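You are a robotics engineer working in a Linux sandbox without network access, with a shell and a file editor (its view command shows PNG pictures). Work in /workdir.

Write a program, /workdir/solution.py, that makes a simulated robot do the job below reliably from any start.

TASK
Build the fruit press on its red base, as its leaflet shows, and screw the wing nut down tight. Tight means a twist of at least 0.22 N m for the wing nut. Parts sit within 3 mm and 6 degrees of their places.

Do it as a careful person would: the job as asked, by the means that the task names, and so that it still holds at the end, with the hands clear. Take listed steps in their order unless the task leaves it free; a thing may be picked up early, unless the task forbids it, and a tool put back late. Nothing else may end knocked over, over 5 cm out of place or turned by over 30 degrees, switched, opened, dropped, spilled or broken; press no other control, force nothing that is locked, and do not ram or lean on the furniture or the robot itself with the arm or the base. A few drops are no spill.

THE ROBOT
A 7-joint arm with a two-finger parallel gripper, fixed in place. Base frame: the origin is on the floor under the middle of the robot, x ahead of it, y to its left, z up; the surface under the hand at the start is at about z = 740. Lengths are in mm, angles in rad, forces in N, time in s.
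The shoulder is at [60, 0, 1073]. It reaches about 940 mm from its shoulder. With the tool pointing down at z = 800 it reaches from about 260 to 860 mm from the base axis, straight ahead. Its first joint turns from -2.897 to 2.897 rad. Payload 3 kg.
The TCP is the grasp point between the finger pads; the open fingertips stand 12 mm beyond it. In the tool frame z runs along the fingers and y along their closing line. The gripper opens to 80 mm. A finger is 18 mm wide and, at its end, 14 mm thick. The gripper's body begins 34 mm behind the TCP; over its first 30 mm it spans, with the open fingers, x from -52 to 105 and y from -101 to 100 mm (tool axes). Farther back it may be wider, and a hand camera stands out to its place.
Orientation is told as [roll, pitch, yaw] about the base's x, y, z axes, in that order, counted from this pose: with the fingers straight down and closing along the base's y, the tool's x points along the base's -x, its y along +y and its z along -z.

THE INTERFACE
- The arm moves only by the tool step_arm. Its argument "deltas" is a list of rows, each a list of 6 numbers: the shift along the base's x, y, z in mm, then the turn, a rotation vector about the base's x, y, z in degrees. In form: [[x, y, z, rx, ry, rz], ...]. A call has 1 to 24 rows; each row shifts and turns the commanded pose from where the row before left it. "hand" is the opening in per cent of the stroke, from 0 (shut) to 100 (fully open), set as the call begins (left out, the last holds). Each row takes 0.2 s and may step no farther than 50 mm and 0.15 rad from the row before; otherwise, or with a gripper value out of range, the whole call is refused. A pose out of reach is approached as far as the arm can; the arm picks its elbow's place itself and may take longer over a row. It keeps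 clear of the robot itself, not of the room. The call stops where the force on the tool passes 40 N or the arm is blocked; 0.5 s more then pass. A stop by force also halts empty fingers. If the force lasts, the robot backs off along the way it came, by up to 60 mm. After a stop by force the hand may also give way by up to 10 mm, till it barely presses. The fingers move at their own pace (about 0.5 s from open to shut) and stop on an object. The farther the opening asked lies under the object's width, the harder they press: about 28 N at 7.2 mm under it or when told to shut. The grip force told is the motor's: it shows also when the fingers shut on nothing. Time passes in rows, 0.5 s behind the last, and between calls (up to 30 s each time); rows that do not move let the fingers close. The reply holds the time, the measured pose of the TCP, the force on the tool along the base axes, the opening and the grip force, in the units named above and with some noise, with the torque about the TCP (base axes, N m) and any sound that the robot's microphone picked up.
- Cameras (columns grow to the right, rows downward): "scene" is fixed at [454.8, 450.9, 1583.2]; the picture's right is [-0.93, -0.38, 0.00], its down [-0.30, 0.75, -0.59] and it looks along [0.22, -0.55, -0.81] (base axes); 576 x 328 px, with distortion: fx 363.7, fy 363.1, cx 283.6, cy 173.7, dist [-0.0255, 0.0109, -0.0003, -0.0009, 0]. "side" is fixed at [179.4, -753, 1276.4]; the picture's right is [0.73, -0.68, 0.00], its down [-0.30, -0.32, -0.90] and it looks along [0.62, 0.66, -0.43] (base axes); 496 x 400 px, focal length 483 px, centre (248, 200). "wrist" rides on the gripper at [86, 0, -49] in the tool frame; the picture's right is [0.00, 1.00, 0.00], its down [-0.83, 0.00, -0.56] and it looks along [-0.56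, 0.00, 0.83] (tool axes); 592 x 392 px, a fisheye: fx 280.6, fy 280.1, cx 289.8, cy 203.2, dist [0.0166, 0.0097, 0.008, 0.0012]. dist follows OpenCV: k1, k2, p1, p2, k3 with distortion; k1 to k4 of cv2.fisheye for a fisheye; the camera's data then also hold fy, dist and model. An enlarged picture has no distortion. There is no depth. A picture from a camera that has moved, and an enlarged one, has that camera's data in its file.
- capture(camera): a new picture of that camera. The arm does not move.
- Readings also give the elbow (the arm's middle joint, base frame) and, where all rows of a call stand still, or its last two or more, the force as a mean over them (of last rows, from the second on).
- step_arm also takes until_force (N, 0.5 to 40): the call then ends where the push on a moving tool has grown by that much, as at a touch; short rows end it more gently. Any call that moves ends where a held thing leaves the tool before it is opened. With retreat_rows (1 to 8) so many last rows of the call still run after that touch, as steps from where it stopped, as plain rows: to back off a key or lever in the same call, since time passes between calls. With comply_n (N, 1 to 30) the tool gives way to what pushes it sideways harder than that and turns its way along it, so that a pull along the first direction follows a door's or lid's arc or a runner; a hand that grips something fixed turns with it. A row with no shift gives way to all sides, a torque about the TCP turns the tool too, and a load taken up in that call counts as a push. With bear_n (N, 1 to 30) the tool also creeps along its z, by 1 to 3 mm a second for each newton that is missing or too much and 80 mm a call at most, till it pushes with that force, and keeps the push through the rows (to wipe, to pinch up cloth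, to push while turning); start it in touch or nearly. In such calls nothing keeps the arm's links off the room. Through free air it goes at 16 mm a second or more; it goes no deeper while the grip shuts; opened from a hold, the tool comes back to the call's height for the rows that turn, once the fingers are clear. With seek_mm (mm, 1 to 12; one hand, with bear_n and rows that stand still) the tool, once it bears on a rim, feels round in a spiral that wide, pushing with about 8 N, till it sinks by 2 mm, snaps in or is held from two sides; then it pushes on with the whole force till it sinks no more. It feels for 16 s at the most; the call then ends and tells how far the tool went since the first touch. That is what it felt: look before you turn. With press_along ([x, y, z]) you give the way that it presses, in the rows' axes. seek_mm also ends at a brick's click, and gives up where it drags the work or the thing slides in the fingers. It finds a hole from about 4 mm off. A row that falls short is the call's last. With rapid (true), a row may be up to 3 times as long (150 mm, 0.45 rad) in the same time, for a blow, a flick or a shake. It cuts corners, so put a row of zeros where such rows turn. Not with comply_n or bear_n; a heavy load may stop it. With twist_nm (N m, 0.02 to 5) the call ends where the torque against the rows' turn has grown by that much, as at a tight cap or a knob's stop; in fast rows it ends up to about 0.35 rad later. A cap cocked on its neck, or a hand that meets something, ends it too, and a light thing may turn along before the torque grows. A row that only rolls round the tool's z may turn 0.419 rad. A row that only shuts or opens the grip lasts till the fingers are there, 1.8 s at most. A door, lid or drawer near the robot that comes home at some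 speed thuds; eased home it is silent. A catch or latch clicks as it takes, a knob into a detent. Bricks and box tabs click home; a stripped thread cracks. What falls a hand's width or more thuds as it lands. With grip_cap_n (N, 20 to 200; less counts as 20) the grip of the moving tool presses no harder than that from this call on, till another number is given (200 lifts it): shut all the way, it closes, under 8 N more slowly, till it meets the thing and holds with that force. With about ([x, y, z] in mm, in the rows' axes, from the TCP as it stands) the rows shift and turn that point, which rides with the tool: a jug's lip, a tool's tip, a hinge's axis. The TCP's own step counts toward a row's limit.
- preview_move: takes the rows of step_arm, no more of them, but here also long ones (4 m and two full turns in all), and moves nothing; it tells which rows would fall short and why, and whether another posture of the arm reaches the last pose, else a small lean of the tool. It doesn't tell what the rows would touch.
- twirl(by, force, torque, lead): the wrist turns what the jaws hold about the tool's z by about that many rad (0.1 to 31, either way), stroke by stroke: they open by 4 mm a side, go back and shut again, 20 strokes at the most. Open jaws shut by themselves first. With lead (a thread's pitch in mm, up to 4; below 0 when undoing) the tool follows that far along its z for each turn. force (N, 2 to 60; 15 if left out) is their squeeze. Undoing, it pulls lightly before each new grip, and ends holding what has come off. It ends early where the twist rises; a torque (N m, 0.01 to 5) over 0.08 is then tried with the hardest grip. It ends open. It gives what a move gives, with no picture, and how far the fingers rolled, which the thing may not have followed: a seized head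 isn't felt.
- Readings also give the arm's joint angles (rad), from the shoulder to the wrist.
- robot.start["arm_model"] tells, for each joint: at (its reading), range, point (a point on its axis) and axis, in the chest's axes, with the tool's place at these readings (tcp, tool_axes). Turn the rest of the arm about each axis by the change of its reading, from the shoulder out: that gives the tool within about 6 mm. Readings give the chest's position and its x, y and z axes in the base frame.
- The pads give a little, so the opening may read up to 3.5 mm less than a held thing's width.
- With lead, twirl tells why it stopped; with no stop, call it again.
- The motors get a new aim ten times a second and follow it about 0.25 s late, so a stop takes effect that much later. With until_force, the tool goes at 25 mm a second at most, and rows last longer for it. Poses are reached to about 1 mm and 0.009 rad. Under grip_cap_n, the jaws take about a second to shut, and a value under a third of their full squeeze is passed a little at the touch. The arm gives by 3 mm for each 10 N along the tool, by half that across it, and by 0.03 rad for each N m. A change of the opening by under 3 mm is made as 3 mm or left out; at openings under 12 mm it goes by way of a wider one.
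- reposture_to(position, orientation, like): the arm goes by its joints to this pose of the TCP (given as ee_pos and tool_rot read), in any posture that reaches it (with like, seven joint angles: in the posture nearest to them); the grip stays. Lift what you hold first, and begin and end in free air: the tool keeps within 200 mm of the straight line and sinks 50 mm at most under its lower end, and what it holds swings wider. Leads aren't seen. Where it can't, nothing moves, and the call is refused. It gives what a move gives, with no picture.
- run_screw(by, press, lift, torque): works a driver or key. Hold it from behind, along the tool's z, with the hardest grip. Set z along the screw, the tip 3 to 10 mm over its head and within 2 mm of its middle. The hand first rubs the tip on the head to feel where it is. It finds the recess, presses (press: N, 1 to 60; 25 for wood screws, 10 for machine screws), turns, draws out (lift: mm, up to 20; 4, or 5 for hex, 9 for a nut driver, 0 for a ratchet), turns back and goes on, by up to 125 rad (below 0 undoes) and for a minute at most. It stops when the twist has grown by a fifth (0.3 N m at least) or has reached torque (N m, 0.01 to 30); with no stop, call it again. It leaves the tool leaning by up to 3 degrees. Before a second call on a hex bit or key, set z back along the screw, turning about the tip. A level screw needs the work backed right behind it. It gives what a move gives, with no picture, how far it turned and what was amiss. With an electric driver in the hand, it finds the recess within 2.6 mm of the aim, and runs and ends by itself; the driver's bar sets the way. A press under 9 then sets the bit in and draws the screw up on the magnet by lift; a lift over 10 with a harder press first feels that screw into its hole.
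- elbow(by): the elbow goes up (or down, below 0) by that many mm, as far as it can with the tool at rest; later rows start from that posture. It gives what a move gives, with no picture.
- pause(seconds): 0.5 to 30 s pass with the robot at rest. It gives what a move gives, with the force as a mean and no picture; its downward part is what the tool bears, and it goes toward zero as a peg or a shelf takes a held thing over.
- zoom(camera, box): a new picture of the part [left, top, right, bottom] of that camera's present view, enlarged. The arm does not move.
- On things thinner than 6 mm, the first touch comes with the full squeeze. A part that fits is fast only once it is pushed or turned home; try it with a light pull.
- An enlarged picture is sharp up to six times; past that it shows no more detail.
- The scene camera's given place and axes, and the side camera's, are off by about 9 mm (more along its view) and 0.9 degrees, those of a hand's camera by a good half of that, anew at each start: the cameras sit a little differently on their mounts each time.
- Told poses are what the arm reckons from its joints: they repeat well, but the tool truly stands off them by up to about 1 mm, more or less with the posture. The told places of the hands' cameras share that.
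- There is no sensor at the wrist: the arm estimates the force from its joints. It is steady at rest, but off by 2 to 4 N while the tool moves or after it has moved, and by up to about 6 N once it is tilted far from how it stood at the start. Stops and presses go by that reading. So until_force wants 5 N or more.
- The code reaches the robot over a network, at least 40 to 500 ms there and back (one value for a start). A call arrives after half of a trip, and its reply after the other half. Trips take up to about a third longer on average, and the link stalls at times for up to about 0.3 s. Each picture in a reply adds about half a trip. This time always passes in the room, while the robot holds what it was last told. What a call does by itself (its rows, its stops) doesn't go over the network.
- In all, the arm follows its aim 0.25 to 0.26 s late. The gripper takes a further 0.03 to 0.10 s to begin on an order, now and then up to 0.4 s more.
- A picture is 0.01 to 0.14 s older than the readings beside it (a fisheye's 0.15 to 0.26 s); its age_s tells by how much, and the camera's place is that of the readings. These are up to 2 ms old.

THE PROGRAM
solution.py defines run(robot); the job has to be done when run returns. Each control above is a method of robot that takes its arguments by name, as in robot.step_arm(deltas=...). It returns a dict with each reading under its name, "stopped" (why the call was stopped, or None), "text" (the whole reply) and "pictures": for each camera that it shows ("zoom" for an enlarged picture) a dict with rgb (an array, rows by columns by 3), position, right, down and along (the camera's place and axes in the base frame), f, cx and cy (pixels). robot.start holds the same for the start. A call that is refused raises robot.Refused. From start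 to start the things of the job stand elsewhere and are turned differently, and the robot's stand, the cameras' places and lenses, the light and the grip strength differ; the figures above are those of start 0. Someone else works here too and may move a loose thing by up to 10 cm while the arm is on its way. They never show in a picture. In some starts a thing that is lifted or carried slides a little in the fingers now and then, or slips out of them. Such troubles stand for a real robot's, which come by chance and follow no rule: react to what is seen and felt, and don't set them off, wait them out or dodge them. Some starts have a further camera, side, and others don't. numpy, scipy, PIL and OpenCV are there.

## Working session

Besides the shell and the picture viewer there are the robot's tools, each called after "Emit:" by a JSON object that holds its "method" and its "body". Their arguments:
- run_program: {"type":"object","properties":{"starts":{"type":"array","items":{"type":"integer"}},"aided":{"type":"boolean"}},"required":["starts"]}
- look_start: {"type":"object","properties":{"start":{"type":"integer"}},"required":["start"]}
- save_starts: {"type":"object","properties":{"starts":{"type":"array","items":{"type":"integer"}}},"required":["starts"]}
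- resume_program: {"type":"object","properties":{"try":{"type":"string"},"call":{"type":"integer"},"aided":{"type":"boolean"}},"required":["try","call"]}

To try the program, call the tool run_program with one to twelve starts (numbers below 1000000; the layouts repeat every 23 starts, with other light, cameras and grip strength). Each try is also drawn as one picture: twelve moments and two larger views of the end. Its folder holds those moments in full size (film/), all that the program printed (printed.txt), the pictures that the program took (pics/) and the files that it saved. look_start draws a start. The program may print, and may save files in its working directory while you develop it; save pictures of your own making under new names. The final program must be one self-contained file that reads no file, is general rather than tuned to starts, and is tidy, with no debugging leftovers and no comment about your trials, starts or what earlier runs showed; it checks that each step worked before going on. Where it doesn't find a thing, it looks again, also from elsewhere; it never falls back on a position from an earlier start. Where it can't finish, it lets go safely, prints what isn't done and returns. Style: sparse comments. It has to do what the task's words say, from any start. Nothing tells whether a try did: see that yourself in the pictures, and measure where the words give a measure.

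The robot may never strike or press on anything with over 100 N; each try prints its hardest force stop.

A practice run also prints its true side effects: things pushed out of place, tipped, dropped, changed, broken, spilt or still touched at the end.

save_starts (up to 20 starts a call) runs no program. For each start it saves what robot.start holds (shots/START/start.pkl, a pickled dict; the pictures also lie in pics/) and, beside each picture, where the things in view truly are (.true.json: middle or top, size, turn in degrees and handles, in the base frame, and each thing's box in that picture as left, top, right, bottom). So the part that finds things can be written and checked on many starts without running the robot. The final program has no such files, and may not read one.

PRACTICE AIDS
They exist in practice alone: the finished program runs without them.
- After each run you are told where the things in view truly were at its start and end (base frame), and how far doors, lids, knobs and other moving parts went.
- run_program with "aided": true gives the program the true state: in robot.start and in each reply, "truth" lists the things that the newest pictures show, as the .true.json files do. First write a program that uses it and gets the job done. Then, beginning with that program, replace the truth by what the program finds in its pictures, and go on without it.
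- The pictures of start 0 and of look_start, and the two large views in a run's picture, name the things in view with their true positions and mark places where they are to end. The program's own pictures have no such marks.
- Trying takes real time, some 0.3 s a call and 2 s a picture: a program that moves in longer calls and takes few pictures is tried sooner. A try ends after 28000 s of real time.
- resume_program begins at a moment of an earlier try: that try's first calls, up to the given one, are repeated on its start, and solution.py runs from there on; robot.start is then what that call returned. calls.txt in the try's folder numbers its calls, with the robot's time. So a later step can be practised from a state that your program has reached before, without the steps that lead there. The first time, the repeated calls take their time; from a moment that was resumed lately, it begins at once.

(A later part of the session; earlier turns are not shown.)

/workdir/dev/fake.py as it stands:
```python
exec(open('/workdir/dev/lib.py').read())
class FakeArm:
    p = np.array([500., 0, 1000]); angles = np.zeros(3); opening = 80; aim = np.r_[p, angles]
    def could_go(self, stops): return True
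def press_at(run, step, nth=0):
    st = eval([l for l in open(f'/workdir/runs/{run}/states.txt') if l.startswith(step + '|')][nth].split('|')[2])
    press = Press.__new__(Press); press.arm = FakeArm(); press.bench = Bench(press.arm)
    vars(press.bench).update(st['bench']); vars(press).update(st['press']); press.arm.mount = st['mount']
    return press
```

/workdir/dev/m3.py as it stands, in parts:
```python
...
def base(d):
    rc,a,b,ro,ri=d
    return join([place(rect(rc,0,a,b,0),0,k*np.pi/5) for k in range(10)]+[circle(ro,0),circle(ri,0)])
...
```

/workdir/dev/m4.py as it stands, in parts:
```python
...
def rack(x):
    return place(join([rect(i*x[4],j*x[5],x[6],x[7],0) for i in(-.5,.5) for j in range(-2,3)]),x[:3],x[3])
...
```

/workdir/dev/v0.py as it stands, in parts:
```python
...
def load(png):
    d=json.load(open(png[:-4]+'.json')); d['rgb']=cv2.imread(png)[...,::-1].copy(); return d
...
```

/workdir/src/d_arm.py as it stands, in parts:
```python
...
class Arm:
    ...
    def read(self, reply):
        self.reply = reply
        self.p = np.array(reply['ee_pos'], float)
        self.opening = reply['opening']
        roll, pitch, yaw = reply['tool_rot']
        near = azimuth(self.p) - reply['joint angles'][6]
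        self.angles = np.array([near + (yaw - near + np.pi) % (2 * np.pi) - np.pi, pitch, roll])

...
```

Emit:
{"method": "run_program", "body": {"starts": [12,13,14,15,16,17]}}

```text
start 12: the program ran to its end; ended at 1360 s after 1168 calls; force stops 0; side effects: none; picture: runs/031_start12/film.png
truly, at the start (base frame, mm): oak stave middle [724.0, 168.0, 788.0], turned -168.0 degrees; oak stave middle [731.0, 131.0, 788.0], turned -168.0 degrees; oak stave middle [739.0, 93.0, 788.0], turned -168.0 degrees; oak stave middle [746.0, 56.0, 788.0], turned -168.0 degrees; oak stave middle [754.0, 19.0, 788.0], turned -168.0 degrees; oak stave middle [769.0, 177.0, 788.0], turned -168.0 degrees; oak stave middle [776.0, 140.0, 788.0], turned -168.0 degrees; oak stave middle [784.0, 102.0, 788.0], turned -168.0 degrees; oak stave middle [792.0, 65.0, 788.0], turned -168.0 degrees; oak stave middle [799.0, 28.0, 788.0], turned -168.0 degrees; strainer plate middle [444.0, -74.0, 748.0], turned 47.0 degrees; pressing plate middle [592.0, -238.0, 753.0], turned 121.0 degrees; pressing block middle [706.0, -290.0, 752.0], turned 5.0 degrees; pressing block middle [414.0, -309.0, 752.0], turned -170.0 degrees; thrust collar middle [689.0, -174.0, 744.0], turned 148.0 degrees; top hoop middle [558.0, 331.0, 746.0], turned -26.0 degrees
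truly, at the end (base frame, mm): oak stave middle [706.0, 0.0, 812.0], turned 0.0 degrees; oak stave middle [623.0, 27.0, 812.0], turned 144.0 degrees; oak stave middle [623.0, -27.0, 812.0], turned -144.0 degrees; oak stave middle [674.0, -44.0, 812.0], turned -72.0 degrees; oak stave middle [754.0, 19.0, 788.0], turned -168.0 degrees; oak stave middle [470.0, -100.0, 782.0], turned -104.0 degrees; oak stave middle [646.0, 44.0, 812.0], turned 108.0 degrees; oak stave middle [614.0, 0.0, 812.0], turned 180.0 degrees; oak stave middle [646.0, -44.0, 812.0], turned -108.0 degrees; oak stave middle [697.0, -27.0, 812.0], turned -36.0 degrees; strainer plate middle [660.0, 0.0, 778.0], turned 56.0 degrees; pressing plate middle [592.0, -238.0, 753.0], turned 121.0 degrees; pressing block middle [706.0, -290.0, 752.0], turned 5.0 degrees; pressing block middle [414.0, -309.0, 752.0], turned -170.0 degrees; thrust collar middle [689.0, -174.0, 744.0], turned 148.0 degrees; top hoop middle [558.0, 331.0, 746.0], turned -26.0 degrees
Stopped: stave 9 failed again and again. Not done: stave 9, stave 10, pressing plate, top hoop, pressing block 1, pressing block 2, thrust collar, wing nut, tightening the wing nut

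start 13: the program ran to its end; ended at 897 s after 753 calls; force stops 0; side effects: none; picture: runs/031_start13/film.png
truly, at the start (base frame, mm): oak stave middle [687.0, 148.0, 788.0], turned 174.0 degrees; oak stave middle [684.0, 111.0, 788.0], turned 174.0 degrees; oak stave middle [680.0, 73.0, 788.0], turned 174.0 degrees; oak stave middle [676.0, 35.0, 788.0], turned 174.0 degrees; oak stave middle [672.0, -3.0, 788.0], turned 174.0 degrees; oak stave middle [733.0, 144.0, 788.0], turned 174.0 degrees; oak stave middle [729.0, 106.0, 788.0], turned 174.0 degrees; oak stave middle [725.0, 68.0, 788.0], turned 174.0 degrees; oak stave middle [722.0, 30.0, 788.0], turned 174.0 degrees; oak stave middle [718.0, -7.0, 788.0], turned 174.0 degrees; strainer plate middle [566.0, -280.0, 748.0], turned 3.0 degrees; pressing plate middle [712.0, -249.0, 753.0], turned -91.0 degrees; pressing block middle [465.0, -99.0, 752.0], turned 120.0 degrees; pressing block middle [738.0, -490.0, 752.0], turned 175.0 degrees; thrust collar middle [660.0, -387.0, 744.0], turned 109.0 degrees; top hoop middle [507.0, 111.0, 746.0], turned -32.0 degrees
truly, at the end (base frame, mm): oak stave middle [656.0, -100.0, 812.0], turned 180.0 degrees; oak stave middle [624.0, -143.0, 812.0], turned -72.0 degrees; oak stave middle [572.0, -127.0, 812.0], turned -144.0 degrees; oak stave middle [573.0, -73.0, 812.0], turned 144.0 degrees; oak stave middle [624.0, -56.0, 812.0], turned 72.0 degrees; oak stave middle [647.0, -73.0, 812.0], turned -144.0 degrees; oak stave middle [648.0, -127.0, 812.0], turned -36.0 degrees; oak stave middle [596.0, -144.0, 812.0], turned -108.0 degrees; oak stave middle [564.0, -100.0, 812.0], turned -180.0 degrees; oak stave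 middle [596.0, -56.0, 812.0], turned 108.0 degrees; strainer plate middle [611.0, -100.0, 778.0], turned 26.0 degrees; pressing plate middle [611.0, -100.0, 799.0], turned -87.0 degrees; pressing block middle [611.0, -100.0, 824.0], turned 125.0 degrees; pressing block middle [609.0, -99.0, 848.0], turned -2.0 degrees; thrust collar middle [610.0, -100.0, 864.0], turned 128.0 degrees; top hoop middle [610.0, -100.0, 853.0], turned -58.0 degrees
strainer: it is not where it was seen; trying again
The press is built and its wing nut is tight.

start 14: the program ran to its end; ended at 911 s after 703 calls; force stops 0; side effects: none; picture: runs/031_start14/film.png
truly, at the start (base frame, mm): oak stave middle [794.0, 165.0, 788.0], turned 178.0 degrees; oak stave middle [793.0, 127.0, 788.0], turned 178.0 degrees; oak stave middle [792.0, 89.0, 788.0], turned 178.0 degrees; oak stave middle [790.0, 51.0, 788.0], turned 178.0 degrees; oak stave middle [789.0, 13.0, 788.0], turned 178.0 degrees; oak stave middle [840.0, 163.0, 788.0], turned 178.0 degrees; oak stave middle [839.0, 125.0, 788.0], turned 178.0 degrees; oak stave middle [838.0, 87.0, 788.0], turned 178.0 degrees; oak stave middle [836.0, 49.0, 788.0], turned 178.0 degrees; oak stave middle [835.0, 11.0, 788.0], turned 178.0 degrees; strainer plate middle [632.0, 5.0, 748.0], turned 84.0 degrees; pressing plate middle [622.0, -191.0, 753.0], turned -37.0 degrees; pressing block middle [588.0, -85.0, 752.0], turned 65.0 degrees; pressing block middle [486.0, -172.0, 752.0], turned -141.0 degrees; thrust collar middle [644.0, -333.0, 744.0], turned 126.0 degrees; top hoop middle [651.0, 298.0, 746.0], turned -120.0 degrees
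truly, at the end (base frame, mm): oak stave middle [724.0, -144.0, 812.0], turned -72.0 degrees; oak stave middle [672.0, -127.0, 813.0], turned -144.0 degrees; oak stave middle [673.0, -73.0, 812.0], turned 144.0 degrees; oak stave middle [724.0, -56.0, 812.0], turned 72.0 degrees; oak stave middle [756.0, -100.0, 813.0], turned 0.0 degrees; oak stave middle [747.0, -73.0, 812.0], turned -144.0 degrees; oak stave middle [747.0, -127.0, 812.0], turned -36.0 degrees; oak stave middle [696.0, -144.0, 813.0], turned -107.0 degrees; oak stave middle [664.0, -100.0, 812.0], turned 178.0 degrees; oak stave middle [696.0, -56.0, 812.0], turned 108.0 degrees; strainer plate middle [710.0, -100.0, 778.0], turned 98.0 degrees; pressing plate middle [710.0, -100.0, 799.0], turned -63.0 degrees; pressing block middle [711.0, -100.0, 848.0], turned 71.0 degrees; pressing block middle [710.0, -101.0, 824.0], turned -135.0 degrees; thrust collar middle [711.0, -100.0, 864.0], turned 147.0 degrees; top hoop middle [710.0, -101.0, 854.0], turned -158.0 degrees
The press is built and its wing nut is tight.

start 15: the program ran to its end; ended at 766 s after 490 calls; force stops 0; side effects: none; picture: runs/031_start15/film.png
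truly, at the start (base frame, mm): oak stave middle [694.0, 349.0, 788.0], turned 170.0 degrees; oak stave middle [687.0, 311.0, 788.0], turned 170.0 degrees; oak stave middle [680.0, 274.0, 788.0], turned 170.0 degrees; oak stave middle [673.0, 237.0, 788.0], turned 170.0 degrees; oak stave middle [667.0, 199.0, 788.0], turned 170.0 degrees; oak stave middle [739.0, 341.0, 788.0], turned 170.0 degrees; oak stave middle [732.0, 303.0, 788.0], turned 170.0 degrees; oak stave middle [725.0, 266.0, 788.0], turned 170.0 degrees; oak stave middle [719.0, 229.0, 788.0], turned 170.0 degrees; oak stave middle [712.0, 191.0, 788.0], turned 170.0 degrees; strainer plate middle [487.0, 45.0, 748.0], turned -123.0 degrees; pressing plate middle [649.0, -100.0, 753.0], turned 146.0 degrees; pressing block middle [622.0, -369.0, 752.0], turned 86.0 degrees; pressing block middle [523.0, -166.0, 752.0], turned -127.0 degrees; thrust collar middle [698.0, 38.0, 744.0], turned 79.0 degrees; top hoop middle [512.0, 244.0, 746.0], turned 73.0 degrees
truly, at the end (base frame, mm): oak stave middle [564.0, 50.0, 812.0], turned -180.0 degrees; oak stave middle [596.0, 94.0, 813.0], turned 108.0 degrees; oak stave middle [624.0, 6.0, 812.0], turned -72.0 degrees; oak stave middle [573.0, 77.0, 812.0], turned 144.0 degrees; oak stave middle [656.0, 50.0, 812.0], turned 0.0 degrees; oak stave middle [647.0, 77.0, 812.0], turned -145.0 degrees; oak stave middle [648.0, 23.0, 812.0], turned -36.0 degrees; oak stave middle [595.0, 6.0, 812.0], turned -108.0 degrees; oak stave middle [624.0, 94.0, 813.0], turned -108.0 degrees; oak stave middle [573.0, 23.0, 812.0], turned -144.0 degrees; strainer plate middle [610.0, 50.0, 778.0], turned -128.0 degrees; pressing plate middle [610.0, 50.0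, 799.0], turned -179.0 degrees; pressing block middle [610.0, 50.0, 848.0], turned 167.0 degrees; pressing block middle [610.0, 51.0, 824.0], turned -106.0 degrees; thrust collar middle [698.0, 38.0, 744.0], turned 79.0 degrees; top hoop middle [610.0, 51.0, 854.0], turned 49.0 degrees
Stopped: there is no way to grip the thrust collar. Not done: thrust collar, wing nut, tightening the wing nut

start 16: the program ran to its end; ended at 1019 s after 841 calls; force stops 1, the hardest at 40 N; side effects: none; picture: runs/031_start16/film.png
truly, at the start (base frame, mm): oak stave middle [659.0, 385.0, 788.0], turned -171.0 degrees; oak stave middle [665.0, 347.0, 788.0], turned -171.0 degrees; oak stave middle [671.0, 310.0, 788.0], turned -171.0 degrees; oak stave middle [677.0, 272.0, 788.0], turned -171.0 degrees; oak stave middle [683.0, 234.0, 788.0], turned -171.0 degrees; oak stave middle [705.0, 392.0, 788.0], turned -171.0 degrees; oak stave middle [711.0, 354.0, 788.0], turned -171.0 degrees; oak stave middle [717.0, 317.0, 788.0], turned -171.0 degrees; oak stave middle [723.0, 279.0, 788.0], turned -171.0 degrees; oak stave middle [729.0, 242.0, 788.0], turned -171.0 degrees; strainer plate middle [453.0, -92.0, 748.0], turned -168.0 degrees; pressing plate middle [716.0, 110.0, 753.0], turned -129.0 degrees; pressing block middle [715.0, -193.0, 752.0], turned -168.0 degrees; pressing block middle [479.0, 139.0, 752.0], turned -72.0 degrees; thrust collar middle [652.0, -127.0, 744.0], turned -127.0 degrees; top hoop middle [482.0, 358.0, 746.0], turned 34.0 degrees
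truly, at the end (base frame, mm): oak stave middle [624.0, 194.0, 812.0], turned -108.0 degrees; oak stave middle [625.0, 105.0, 813.0], turned -72.0 degrees; oak stave middle [573.0, 123.0, 812.0], turned -144.0 degrees; oak stave middle [574.0, 177.0, 813.0], turned 144.0 degrees; oak stave middle [656.0, 150.0, 813.0], turned 0.0 degrees; oak stave middle [647.0, 177.0, 812.0], turned -144.0 degrees; oak stave middle [647.0, 123.0, 813.0], turned -35.0 degrees; oak stave middle [596.0, 106.0, 812.0], turned -108.0 degrees; oak stave middle [564.0, 150.0, 812.0], turned 180.0 degrees; oak stave middle [596.0, 194.0, 812.0], turned 108.0 degrees; strainer plate middle [611.0, 150.0, 778.0], turned -130.0 degrees; pressing plate middle [611.0, 150.0, 799.0], turned -114.0 degrees; pressing block middle [611.0, 150.0, 848.0], turned -138.0 degrees; pressing block middle [611.0, 150.0, 824.0], turned -72.0 degrees; thrust collar middle [611.0, 150.0, 864.0], turned -59.0 degrees; top hoop middle [611.0, 149.0, 854.0], turned 4.0 degrees
thrust collar: it is not where it was seen; trying again
thrust collar: it slipped out of the fingers; trying again
tightening the wing nut: the hand ran into something; trying again
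The press is built and its wing nut is tight.

start 17: the program ran to its end; ended at 819 s after 551 calls; force stops 0; side effects: none; picture: runs/031_start17/film.png
truly, at the start (base frame, mm): oak stave middle [388.0, 696.0, 788.0], turned -134.0 degrees; oak stave middle [415.0, 669.0, 788.0], turned -134.0 degrees; oak stave middle [442.0, 643.0, 788.0], turned -134.0 degrees; oak stave middle [469.0, 616.0, 788.0], turned -134.0 degrees; oak stave middle [497.0, 590.0, 788.0], turned -134.0 degrees; oak stave middle [420.0, 729.0, 788.0], turned -134.0 degrees; oak stave middle [447.0, 702.0, 788.0], turned -134.0 degrees; oak stave middle [474.0, 676.0, 788.0], turned -134.0 degrees; oak stave middle [502.0, 649.0, 788.0], turned -134.0 degrees; oak stave middle [529.0, 622.0, 788.0], turned -134.0 degrees; strainer plate middle [823.0, 316.0, 748.0], turned -179.0 degrees; pressing plate middle [412.0, 432.0, 753.0], turned 21.0 degrees; pressing block middle [539.0, 192.0, 752.0], turned 7.0 degrees; pressing block middle [725.0, 444.0, 752.0], turned -103.0 degrees; thrust collar middle [629.0, 306.0, 744.0], turned 160.0 degrees; top hoop middle [261.0, 563.0, 746.0], turned -46.0 degrees
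truly, at the end (base frame, mm): oak stave middle [388.0, 696.0, 788.0], turned -134.0 degrees; oak stave middle [415.0, 669.0, 788.0], turned -134.0 degrees; oak stave middle [442.0, 643.0, 788.0], turned -134.0 degrees; oak stave middle [469.0, 616.0, 788.0], turned -134.0 degrees; oak stave middle [497.0, 590.0, 788.0], turned -134.0 degrees; oak stave middle [420.0, 729.0, 788.0], turned -134.0 degrees; oak stave middle [447.0, 702.0, 788.0], turned -134.0 degrees; oak stave middle [474.0, 676.0, 788.0], turned -134.0 degrees; oak stave middle [502.0, 649.0, 788.0], turned -134.0 degrees; oak stave middle [529.0, 622.0, 788.0], turned -134.0 degrees; strainer plate middle [823.0, 316.0, 748.0], turned -179.0 degrees; pressing plate middle [412.0, 432.0, 753.0], turned 21.0 degrees; pressing block middle [539.0, 192.0, 752.0], turned 7.0 degrees; pressing block middle [725.0, 444.0, 752.0], turned -103.0 degrees; thrust collar middle [629.0, 306.0, 744.0], turned 160.0 degrees; top hoop middle [261.0, 563.0, 746.0], turned -46.0 degrees
strainer: there is no place to look from; trying again
Stopped: there is no way to grip the strainer. Not done: strainer, stave 1, stave 2, stave 3, stave 4, stave 5, stave 6, stave 7, stave 8, stave 9, stave 10, pressing plate, top hoop, pressing block 1, pressing block 2, thrust collar, wing nut, tightening the wing nut
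```

View /workdir/runs/031_start17/film.png

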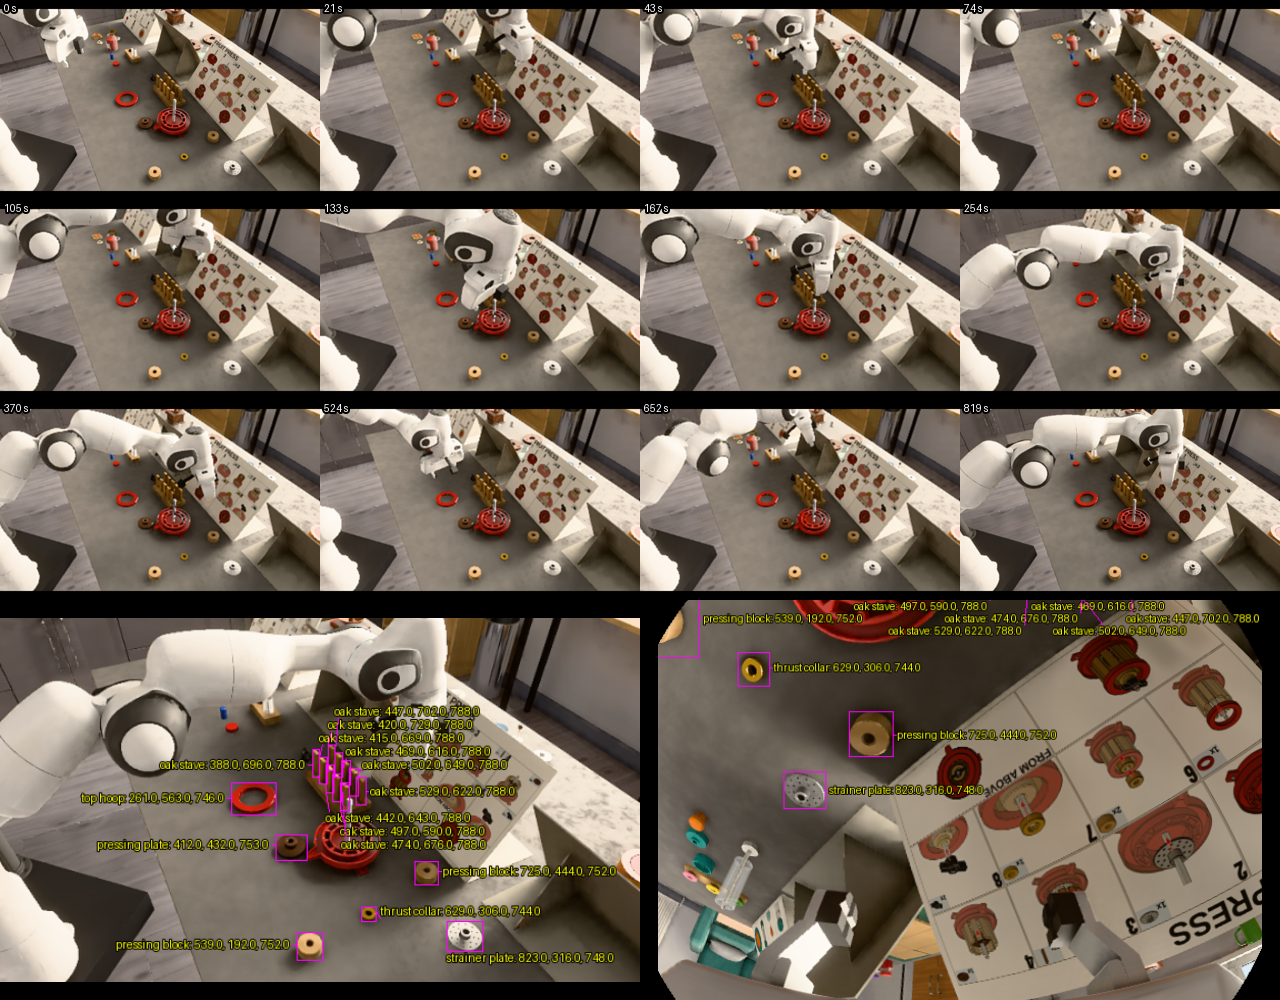

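```bash
cd /workdir; cut -c1-330 runs/031_start17/log.txt | head -70
```

```text
[4 24] base [544.13 469.58 728.64   0.15] 0.9 0.88
[5 28] base [546.27 468.2  728.88   0.15] 0.87 0.71
[6 32] base [543.79 458.06 732.11   0.15] 0.83 0.89
[7 37] base [546.65 472.76 732.95   0.15] 0.85 0.81
[8 42] base [543.91 469.79 730.89   0.15] 0.84 0.81
[9 46] base [536.36 474.6  729.97   0.15] 0.87 0.88
[10 50] base [535.3  471.33 728.04   0.15] 0.9 0.86
[11 55] base [528.95 463.88 730.35   0.15] 0.8 0.78
[11 55] calibrated [537.54 465.93 739.58   0.16   9.66   0.57  -8.48  -0.28   0.49  -0.24] 0.8308605341246291 8
[19 83] stock [('hoop', [260.7, 563.3], 0.96), ('plate', [411.9, 431.2], 0.9), ('block', [538.5, 192.1], 0.98), ('block', [726.2, 440.3], 0.89), ('collar', [628.6, 304.8], 0.98), ('nut', [333.0, 769.2], 0.64)]
[20 97] rack [459.01 658.12 739.58] 0.7977629521690752 0.7070322
[28 122] stock [('hoop', [262.2, 563.5], 0.93), ('plate', [412.6, 431.9], 0.86), ('block', [540.4, 192.1], 0.98), ('block', [726.6, 441.1], 0.89), ('collar', [629.1, 305.8], 0.98), ('nut', [334.2, 770.3], 0.7)]
[36 154] stock [('hoop', [262.0, 563.4], 0.96), ('plate', [412.0, 431.3], 0.92), ('block', [538.1, 191.9], 0.98), ('block', [726.8, 443.7], 0.92), ('collar', [629.5, 305.8], 0.96), ('nut', [335.2, 769.7], 0.67)]
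[36 154] grip pressing plate 0.0 [  0.   0. -26.] 0.0 [411.96 431.33 765.58] [0.79 0.   0.  ] 46 15.47
[36 154] grip thrust collar 0.2 [  0.   0. -14.] 0.0 [629.48 305.79 753.58] [0. 0. 0.] 46 17.32
[37 164] seat strainer 0.22
[38 167] seat strainer 0.25
[39 170] seat strainer 0.25
[47 239] examined strainer [707.02 528.13 768.88] [([697.6, 558.8, 774.2], 1.1, 0.57), ([694.4, 561.4, 774.9], 1.11, 0.56), ([712.8, 543.8, 772.6], 1.1, 0.56)]
[51 266] examined strainer [629.43 609.65 770.17] [([628.1, 608.9, 771.1], 2.09, 0.53), ([628.6, 608.9, 770.8], 1.01, 0.42)]
[55 286] examined strainer [601.41 634.6  770.16] [([602.4, 634.5, 769.4], 2.14, 0.55), ([601.0, 634.6, 770.2], 1.01, 0.43)]
[63 358] examined strainer [692.79 549.11 773.65] [([693.2, 549.3, 772.9], 1.19, 0.38), ([693.8, 549.3, 772.8], 1.95, 0.36)]
[67 380] examined strainer [662.58 581.68 774.15] [([662.1, 581.3, 775.6], 1.18, 0.39), ([662.9, 581.9, 773.9], 1.96, 0.32)]
[79 484] examined strainer [261.45 562.61 745.34] [([260.1, 561.3, 748.2], 3.01, 0.51), ([261.4, 562.3, 746.4], 2.98, 0.42)]
[83 513] examined strainer [260.99 553.5  768.82] [([260.9, 560.8, 748.4], 3.01, 0.5), ([261.0, 553.7, 768.8], 0.43, 0.38)]
[91 570] examined strainer [257.49 559.41 746.63] [([260.1, 561.0, 748.9], 3.0, 0.51), ([257.8, 560.2, 745.4], 3.01, 0.47), ([260.2, 561.1, 749.1], 0.09, 0.39)]
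[93 594] preview would fall short: row 10, 11, 12, 13, 14, 15, 16, 17, 18, 19, 20, 21 (row 10: the arm would meet the robot's body; short by 5.0 mm and 0.209 rad; another posture of the arm reaches the last pose)
[93 594] preview would fall short: row 10, 11, 12, 13, 14, 15, 16, 17, 18, 19, 20, 21 (row 10: the arm would meet the robot's body; short by 8.0 mm and 0.262 rad; another posture of the arm reaches the last pose)
[93 594] preview would fall short: row 10, 11, 12, 13, 14, 15, 16, 17, 18, 19, 20, 21 (row 10: the arm would meet the robot's body; short by 6.0 mm and 0.279 rad; another posture of the arm reaches the last pose)
[95 607] examined strainer [225.08 239.32 767.39] [([225.2, 239.2, 768.1], 1.91, 0.15)]
[97 622] preview would fall short: row 10, 11, 12, 13, 14, 15, 16, 17, 18, 19, 20, 21 (row 10: the arm would meet the robot's body; short by 14.0 mm and 0.559 rad; another posture of the arm reaches the last pose)
[97 622] preview would fall short: row 10, 11, 12, 13, 14, 15, 16, 17, 18, 19, 20, 21 (row 10: the arm would meet the robot's body; short by 17.0 mm and 0.593 rad; another posture of the arm reaches the last pose)
[97 622] preview would fall short: row 10, 11, 12, 13, 14, 15, 16, 17, 18, 19, 20, 21 (row 10: the arm would meet the robot's body; short by 14.0 mm and 0.646 rad; another posture of the arm reaches the last pose)
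[99 634] examined strainer [299.9 164.5 767.9] [([299.9, 164.3, 768.1], 1.9, 0.34), ([272.3, 167.5, 766.8], 1.89, 0.29)]
[111 722] MISSED strainer there is no place to look from
[112 739] seat strainer 0.27
[113 742] seat strainer 0.25
[114 748] seat strainer 0.26
[122 806] examined strainer [694.49 537.83 768.25] [([696.1, 538.1, 767.0], 2.14, 0.65), ([694.5, 537.9, 768.9], 1.0, 0.42)]
[122 806] found strainer [700.98 542.8  771.24] -2.3759990542590046 2.1366183041316926 -0.0486646835651189 0.6496360922477569
[122 806] grip pressing plate 0.0 [  0.   0. -26.] 0.0 [411.96 431.33 765.58] [0.79 0.   0.  ] 46 15.47
[122 806] grip thrust collar 0.2 [  0.   0. -14.] 0.0 [629.48 305.79 753.58] [0. 0. 0.] 46 17.32
[122 806] Traceback (most recent call last):
  File "solution.py", line 1537, in run
    press.build()
    ~~~~~~~~~~~^^
  File "solution.py", line 1043, in build
    self.next_step()
    ~~~~~~~~~~~~~~^^
  File "solution.py", line 1078, in next_step
    self.fit_ring(kind)
    ~~~~~~~~~~~~~^^^^^^
  File "solution.py", line 1366, in fit_ring
    raise GiveUp(f'there is no way to grip the {kind.name}')
<run_path>.GiveUp: there is no way to grip the strainer
```

```bash
cd /workdir && cat > dev/t_a.py <<'E'
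exec(open('/workdir/dev/fake.py').read())
import os
seen={}
for d in sorted(glob.glob('runs/02[89]_*')+glob.glob('runs/031_*')):
    s=int(d.split('start')[1])
    try: press=press_at(d.split('/')[1],'strainer',0)
    except Exception as e: print(d,e); continue
    b=press.bench
    sp=np.array(b.base_posts[1][:2])-b.base.p[:2]
    cam=json.load(open(d+'/pics/000_scene.json')) if os.path.exists(d+'/pics/000_scene.json') else None
    m=open(d+'/moves.txt').readline()
    seen[s]=(b.base.p.round(0),round(np.degrees(np.arctan2(sp[1],sp[0]))),'rack',(b.rack.p-b.base.p)[:2].round(0),round(np.degrees(b.rack.yaw)), cam and (np.round(cam['position']),round(np.degrees(np.arctan2(cam['right'][1],cam['right'][0])))))
for s in sorted(seen): print(s,*seen[s])
E
python3 dev/t_a.py; ls shots; ls runs/031_start17/pics | head -5
```

```text
0 [ 760. -100.  739.] 180 rack [ 74. 219.] 178 (array([ 455.,  451., 1583.]), -158)
2 [ 710. -100.  740.] -180 rack [ 70. 237.] 171 (array([ 240., -842., 1865.]), -32)
3 [ 710. -100.  740.] 180 rack [ 17. 241.] 159 (array([ 206., -747., 1900.]), -35)
4 [610. 149. 740.] 36 rack [104. 209.] 2 (array([ 132., -279., 1648.]), -48)
5 [610. 250. 740.] 180 rack [105. 120.] 9 (array([  90.,  977., 1912.]), -148)
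6 [610.  50. 739.] -180 rack [ 48. 201.] 30 (array([ 208., -489., 1506.]), -33)
7 [661.  -1. 741.] 72 rack [ 94. 192.] 1 (array([ 352.,  562., 1475.]), -154)
8 [ 660. -100.  740.] -180 rack [ 62. 268.] 0 (array([ -33., -922., 1635.]), -37)
9 [660. -49. 740.] -180 rack [ 74. 265.] 20 (array([ 142., -558., 1645.]), -39)
10 [610.  50. 739.] 108 rack [ 51. 184.] 148 (array([ 220., -476., 1547.]), -36)
11 [610.  50. 739.] -180 rack [111. 236.] 4 (array([ 209.,  777., 1389.]), -156)
12 [659.   0. 739.] 36 rack [101.  98.] 12 (array([ 258., -643., 1442.]), -31)
13 [610. -99. 740.] -180 rack [ 92. 170.] 174 (array([  97., -916., 1892.]), -31)
14 [ 710. -100.  739.] 180 rack [105. 188.] 178 (array([ 379., -523., 1645.]), -32)
15 [610.  50. 740.] -180 rack [ 93. 220.] 170 (array([ 313., -649., 1503.]), -22)
16 [610. 149. 739.] 180 rack [ 84. 163.] 9 (array([ 325.,  643., 1641.]), -152)
17 [538. 466. 740.] -171 rack [-79. 192.] 46 (array([ 709., -260., 1580.]), 18)
0
1
10
11
2
3
4
5
6
7
8
9
000_scene.json
000_scene.png
000_side.json
000_side.png
000_wrist.json
```

```bash
cd /workdir && grep -n "stave 9" -m1 -B12 -A22 runs/031_start12/log.txt | cut -c1-250; echo; grep -n "collar" runs/031_start15/log.txt | cut -c1-250 | head; grep -n "MISSED tight" -B6 -A6 runs/031_start16/log.txt | cut -c1-250; grep -n "passed its limit" -B4 -A2 runs/031_start16/moves.txt | cut -c1-330
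```

```text
217-[103 1324] grip stave 22.0 [  0.    0.  -76.3] 0.95 [753.51  19.06 821.  ] [1.77 0.95 0.  ] 26.0 10.75
218-[103 1324] grip stave 25.2 [  0.     0.   -76.98] 0.7 [696.67  27.17 845.48] [-0.94  0.7   0.  ] 26.0 2.03
219-[103 1324] make room stave [696.67  27.17 768.5 ]
220-[104 1334] last look stave [-0.62  0.92] 0.7 0.86
221-[104 1334] set down [469.46 -99.88 816.  ] [-0.24  0.7   0.  ] 0.0
222-[104 1334] down at 0.6000000000000227 [469.29 -99.67 738.6 ]
223-[104 1334] Traceback (most recent call last):
224-  File "solution.py", line 1537, in run
225-    press.build()
226-    ~~~~~~~~~~~^^
227-  File "solution.py", line 1040, in build
228-    raise GiveUp(f'{task} failed again and again')
229:<run_path>.GiveUp: stave 9 failed again and again
230-

10:[16 105] stock [('hoop', [511.2, 244.4], 0.96), ('plate', [648.7, -99.6], 0.93), ('strainer', [486.2, 45.4], 0.95), ('block', [522.1, -164.9], 0.97), ('block', [619.9, -369.4], 0.96), ('collar', [697.8, 38.9], 0.75), ('nut', [515.9, 378.5], 0.74)]
104:<run_path>.GiveUp: there is no way to grip the thrust collar
125-[97 889] nut 132.20492818209175 0.008617061144710059 0.57 0.51
126-[98 905] nut 132.17106964012686 0.00874850583606368 0.49 0.42
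127-[99 920] nut 130.91106459336902 0.005552611213810232 0.49 0.42
128-[100 935] nut 129.5595643934813 0.0056667835647872256 0.5 0.46
129-[101 972] nut 129.14867965357487 0.006778981080126423 0.47 0.4
130-[101 972]   ! 979.9 [610.5 146.5 884.1] ['stopped in row 1: the force on the tool passed its limit at 40 N (the readings are from af']
131:[101 972] MISSED tightening the wing nut the hand ran into something
132-[102 985] nut 129.5616358087267 -0.00526963416630899 0.68 0.46
133-[102 985]   rest [0.22, 0.65, 0.59]
134-[102 985]   rest [0.3, 0.19, 0.86]
135-[103 1017] nut 128.75606912540712 0.6437352958028992 0.53 0.49
633-970.7 1 [ 1.1 -1.8 34.8  0.   0.   0. ] {} -> [612.  146.2 919.2] [-1.39  0.01 -0.  ] F [2.2, 0.2, -0.4] [0.04, 0.29, 0.06] op 72.1 elb [178.1, 201.0, 1302.2] J [ 1.38  0.67 -1.2   2.08  0.79  0.95  1.13] 
634-971.5 1 [0. 0. 0. 0. 0. 0.] {} -> [612.5 146.  919.1] [-1.39  0.   -0.  ] F [2.4, -0.1, -0.8] [0.03, 0.25, 0.08] op 72.1 elb [178.1, 201.0, 1302.2] J [ 1.38  0.67 -1.2   2.08  0.79  0.96  1.13] 
635-976.9 23 [ -0.7   1.1   0.6   0.1  -0.1 180.2] {} -> [612.3 145.8 919.6] [ 1.76 -0.01 -0.  ] F [1.7, -0.1, -1.1] [0.13, 0.21, 0.03] op 72.1 elb [201.9, 102.9, 1349.1] J [ 0.93  0.35 -0.69  2.13  0.33  0.77 -1.72] 
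636-978.9 3 [ -0.4   0.7 -35.5   0.    0.    0. ] {'until_force': 10} -> [612.1 146.7 884.2] [ 1.75 -0.01 -0.  ] F [3.0, 0.6, -0.2] [0.03, 0.22, 0.08] op 72.1 elb [217.1, 116.1, 1334.8] J [ 0.89  0.42 -0.63  2.13  0.39  0.7  -1.76] 
637:979.9 2 [0. 0. 0. 0. 0. 0.] {'hand': 0.0} -> [610.5 146.5 884.1] [ 1.75 -0.01  0.  ] F [2.1, 1.4, 0.2] [0.02, 0.33, 0.02] op 24.7 elb [217.0, 115.1, 1335.2] J [ 0.89  0.42 -0.63  2.14  0.39  0.7  -1.76] ['stopped in row 1: the force on the tool passed its limit at 40 N (the readings are from af']
638-981.3 2 [0. 0. 0. 0. 0. 0.] {'hand': 90.0} -> [610.5 146.5 884.1] [ 1.75 -0.01  0.  ] F [2.6, 1.5, 0.0] [-0.01, 0.34, -0.02] op 72.1 elb [217.0, 115.1, 1335.2] J [ 0.89  0.42 -0.63  2.14  0.39  0.7  -1.76] 
639-982.1 1 [0. 0. 0. 0. 0. 0.] {} -> [610.5 146.5 884.1] [ 1.75 -0.01  0.  ] F [2.7, 1.6, 0.2] [-0.01, 0.35, -0.02] op 72.1 elb [217.0, 115.1, 1335.2] J [ 0.89  0.42 -0.63  2.14  0.39  0.7  -1.76] 
```

```bash
cd /workdir && sed -n '572,634p' runs/031_start16/moves.txt | cut -c1-170 | awk 'NR<22 || NR%4==0'; grep -n "calibrated" runs/031_start16/log.txt; grep -n "make room" -m1 -B14 runs/031_start12/log.txt | cut -c1-200
```

```text
882.7 2 [0. 0. 0. 0. 0. 0.] {'hand': 0.0} -> [610.3 148.1 888.1] [ 1.71 -0.   -0.  ] F [0.0, -0.3, -0.6] [0.1, 0.18, 0.08] op 24.7 elb [221.1, 93.1, 1342.0] J [ 0.72  0.3
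886.0 13 [   0.     0.    -0.9    0.     0.  -180. ] {'twist_nm': 0.6} -> [610.  150.7 887.1] [-1.44  0.   -0.  ] F [-3.7, 5.4, -0.2] [-0.07, -0.06, 0.04] op 24.7 elb [19
887.8 2 [0. 0. 0. 0. 0. 0.] {'hand': 90.0} -> [610.  150.7 887.1] [-1.44 -0.    0.  ] F [1.1, 0.4, -0.9] [0.04, 0.04, 0.0] op 72.1 elb [195.0, 183.0, 1308.0] J [ 1.25  0.
888.6 1 [ 0.2 -0.3 34.6  0.   0.   0. ] {} -> [610.8 147.5 921.8] [-1.44 -0.    0.  ] F [0.1, 0.1, -0.6] [0.12, 0.08, 0.01] op 72.1 elb [182.9, 170.1, 1324.0] J [ 1.3   0
889.3 1 [0. 0. 0. 0. 0. 0.] {} -> [610.8 147.4 921.3] [-1.44 -0.    0.  ] F [-0.2, 0.0, -0.7] [0.11, 0.04, 0.05] op 72.1 elb [183.0, 169.9, 1322.7] J [ 1.3   0.55 -1.09  
894.8 23 [ -0.1   0.6  -0.3   0.    0.1 180.3] {} -> [611.  147.8 921.1] [ 1.71 -0.    0.  ] F [1.4, 0.0, -0.2] [0.12, 0.1, 0.06] op 72.1 elb [205.1, 87.8, 1351.9] J [ 0.
896.7 3 [ -0.1   0.3 -34.5   0.    0.    0. ] {'until_force': 10} -> [610.9 147.4 886.9] [ 1.71 -0.    0.  ] F [1.4, 2.4, 0.4] [-0.21, 0.07, -0.02] op 72.1 elb [220.2, 99
898.1 2 [0. 0. 0. 0. 0. 0.] {'hand': 0.0} -> [610.4 147.3 887. ] [ 1.71 -0.    0.  ] F [-0.4, 1.7, 0.4] [-0.15, 0.12, 0.02] op 24.7 elb [220.2, 99.0, 1340.0] J [ 0.78  0.
901.4 13 [   0.     0.    -0.9    0.    -0.  -180.2] {'twist_nm': 0.6} -> [609.9 151.4 886. ] [-1.43  0.    0.  ] F [-6.0, 4.9, 1.9] [0.14, -0.07, 0.06] op 24.7 elb [192.
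903.1 2 [0. 0. 0. 0. 0. 0.] {'hand': 90.0} -> [609.9 151.3 886. ] [-1.43  0.    0.  ] F [0.8, -2.1, -1.6] [0.31, 0.01, 0.05] op 72.4 elb [192.0, 192.0, 1302.3] J [ 1.28  
903.9 1 [ 0.2 -0.4 34.8  0.   0.   0. ] {} -> [610.6 147.6 920.2] [-1.43  0.    0.  ] F [0.0, 0.7, -1.4] [0.08, 0.0, 0.01] op 72.4 elb [180.8, 179.9, 1317.0] J [ 1.33  0.
904.7 1 [0. 0. 0. 0. 0. 0.] {} -> [610.7 147.4 920. ] [-1.43  0.    0.  ] F [0.0, 0.6, -1.1] [0.08, 0.0, -0.02] op 72.4 elb [180.8, 179.9, 1317.0] J [ 1.33  0.58 -1.13  2
910.1 23 [ -0.1   0.6  -0.5  -0.    0.  180.6] {} -> [610.9 147.7 920. ] [1.72 0.   0.  ] F [1.2, 0.2, -0.4] [0.08, 0.2, 0.04] op 72.4 elb [205.0, 91.0, 1350.9] J [ 0.83 
912.0 3 [ -0.1   0.3 -33.2   0.    0.    0. ] {'until_force': 10} -> [611.3 147.7 886.6] [1.72 0.   0.  ] F [2.3, -0.1, -0.4] [0.18, 0.17, 0.09] op 72.4 elb [219.2, 105.8
913.4 2 [0. 0. 0. 0. 0. 0.] {'hand': 0.0} -> [610.3 147.5 886.4] [1.72 0.   0.  ] F [-0.3, -0.4, 0.1] [-0.01, 0.3, 0.03] op 24.7 elb [217.9, 106.0, 1337.9] J [ 0.82  0.39
916.6 13 [   0.     0.    -0.9    0.     0.  -180.8] {'twist_nm': 0.6} -> [609.9 151.3 885.8] [-1.43  0.    0.  ] F [-6.1, 7.5, 1.4] [0.0, 0.02, -0.02] op 24.7 elb [190.0
918.4 2 [0. 0. 0. 0. 0. 0.] {'hand': 90.0} -> [610.  151.1 885.8] [-1.44 -0.    0.  ] F [0.9, -0.5, -1.0] [0.18, 0.11, -0.04] op 72.1 elb [190.0, 201.0, 1296.0] J [ 1.31 
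919.1 1 [ 0.1 -0.4 35.   0.   0.   0. ] {} -> [610.9 147.6 920.6] [-1.44  0.    0.  ] F [1.9, -0.5, 0.3] [0.22, 0.16, -0.11] op 72.1 elb [178.9, 188.8, 1310.9] J [ 1.36  
919.9 1 [0. 0. 0. 0. 0. 0.] {} -> [611.1 147.1 920.3] [-1.44 -0.    0.  ] F [2.2, -0.8, 0.7] [0.29, 0.18, -0.14] op 72.1 elb [178.9, 188.8, 1310.9] J [ 1.36  0.62 -1.16  
925.3 23 [ -0.2   0.7  -0.3  -0.    0.  180.3] {} -> [611.3 147.6 920.4] [ 1.71 -0.    0.  ] F [2.4, -0.2, 0.7] [0.05, 0.12, -0.1] op 72.1 elb [203.0, 97.2, 1350.0] J [ 0
927.3 3 [ -0.2   0.3 -34.8   0.    0.    0. ] {'until_force': 10} -> [610.7 147.7 885.5] [ 1.71 -0.    0.  ] F [3.1, 0.4, -0.9] [0.09, 0.33, 0.1] op 72.1 elb [218.3, 109.
933.4 2 [0. 0. 0. 0. 0. 0.] {'hand': 90.0} -> [610.  151.3 884.5] [-1.43 -0.    0.  ] F [1.7, 1.0, -1.2] [-0.01, 0.2, 0.04] op 71.7 elb [187.0, 209.9, 1288.9] J [ 1.33  0
942.4 3 [ -0.1   0.2 -34.9   0.    0.    0. ] {'until_force': 10} -> [611.2 147.6 884.4] [ 1.71  0.   -0.  ] F [2.3, 0.7, -0.2] [0.02, 0.21, 0.05] op 71.7 elb [217.1, 113
946.1 1 [ 0.   0.  -0.  -0.   0.  -5.7] {} -> [609.7 147.4 884. ] [1.41 0.   0.  ] F [-3.4, -2.0, 1.3] [-0.01, 0.01, 0.02] op 24.7 elb [213.9, 123.0, 1333.0] J [ 0.94  0.
949.2 1 [ 0.   0.  -0.  -0.   0.  -5.7] {} -> [608.8 147.7 884. ] [1.01 0.   0.  ] F [-5.6, -1.8, -0.8] [0.31, -0.07, 0.08] op 24.7 elb [209.9, 135.2, 1329.9] J [ 1.02  0
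952.4 1 [ 0.   0.  -0.  -0.   0.  -5.7] {} -> [608.5 148.3 883.8] [0.61 0.   0.  ] F [-6.8, 1.4, 0.2] [0.23, 0.17, 0.09] op 24.7 elb [207.0, 144.2, 1326.2] J [ 1.07  0.48
955.5 1 [ 0.   0.  -0.  -0.   0.  -5.7] {} -> [608.1 148.9 883.9] [0.22 0.   0.  ] F [-6.9, 1.8, -1.2] [0.26, 0.2, 0.02] op 24.7 elb [203.0, 158.9, 1320.0] J [ 1.14  0.53
958.6 1 [ 0.   0.  -0.  -0.   0.  -5.7] {} -> [608.1 149.7 883.8] [-0.19  0.01 -0.  ] F [-7.3, 2.6, -0.2] [0.35, 0.22, -0.09] op 24.7 elb [199.0, 171.9, 1313.1] J [ 1.2  
961.7 1 [ 0.   0.  -0.   0.   0.  -5.7] {} -> [608.3 150.6 883.7] [-0.58  0.01 -0.  ] F [-8.5, 5.3, 0.5] [0.25, 0.15, 0.05] op 24.7 elb [194.9, 187.0, 1304.0] J [ 1.26  0
964.9 1 [ 0.   0.  -0.   0.  -0.  -5.7] {} -> [609.1 151.  883.4] [-0.98  0.   -0.  ] F [-6.0, 4.7, -0.3] [0.3, 0.31, 0.18] op 24.7 elb [190.9, 199.0, 1296.9] J [ 1.3   0
968.1 1 [ 0.   0.  -0.  -0.   0.  -5.7] {} -> [609.9 151.3 883.3] [-1.39  0.   -0.  ] F [-6.6, 6.4, 0.0] [0.03, -0.03, 0.07] op 24.7 elb [187.8, 212.0, 1286.1] J [ 1.34  
9:[9 42] calibrated [610.44 149.17 738.59  -0.     2.69  -4.82   3.47   0.53  -0.79   0.27] 0.8988847583643123 8
51-[40 323] release [614.8   0.6 866.8] 3.8 of 3.8
52-[41 333] seat stave 0.92
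53-[41 333] stave [790.92  65.54 744.7 ] [0.2 0.  0. ] pocket 4.4 1.26
54-[42 340] last look [0.42 0.08 0.  ] 0.82
55-[43 352] held stave [ 0.93  0.   -0.42] -0.7 deg 0.88
56-[43 352] release [645.  -44.3 868.5] 3.2 of 5.1
57-[44 364] seat stave 0.94
58-[44 364] stave [798.57  28.32 744.7 ] [0.2 0.  0. ] pocket 5.66 2.51
59-[45 372] last look [ 0.03 -0.24  0.  ] 0.79
60-[46 386] held stave [ 1.24  0.   -0.5 ] -0.7 deg 0.94
61-[46 386] release [697.7 -27.5 866.3] 4.9 of 4.5
62-[47 397] seat stave 0.87
63-[47 397] grip stave 22.0 [  0.    0.  -76.3] 0.95 [753.51  19.06 821.  ] [1.77 0.95 0.  ] 26.0 10.75
64-[47 397] grip stave 25.9 [  0.     0.   -76.98] 0.7 [673.66  43.87 845.48] [2.83 0.7  0.  ] 26.0 2.03
65:[47 397] make room stave [673.66  43.87 768.5 ]
```

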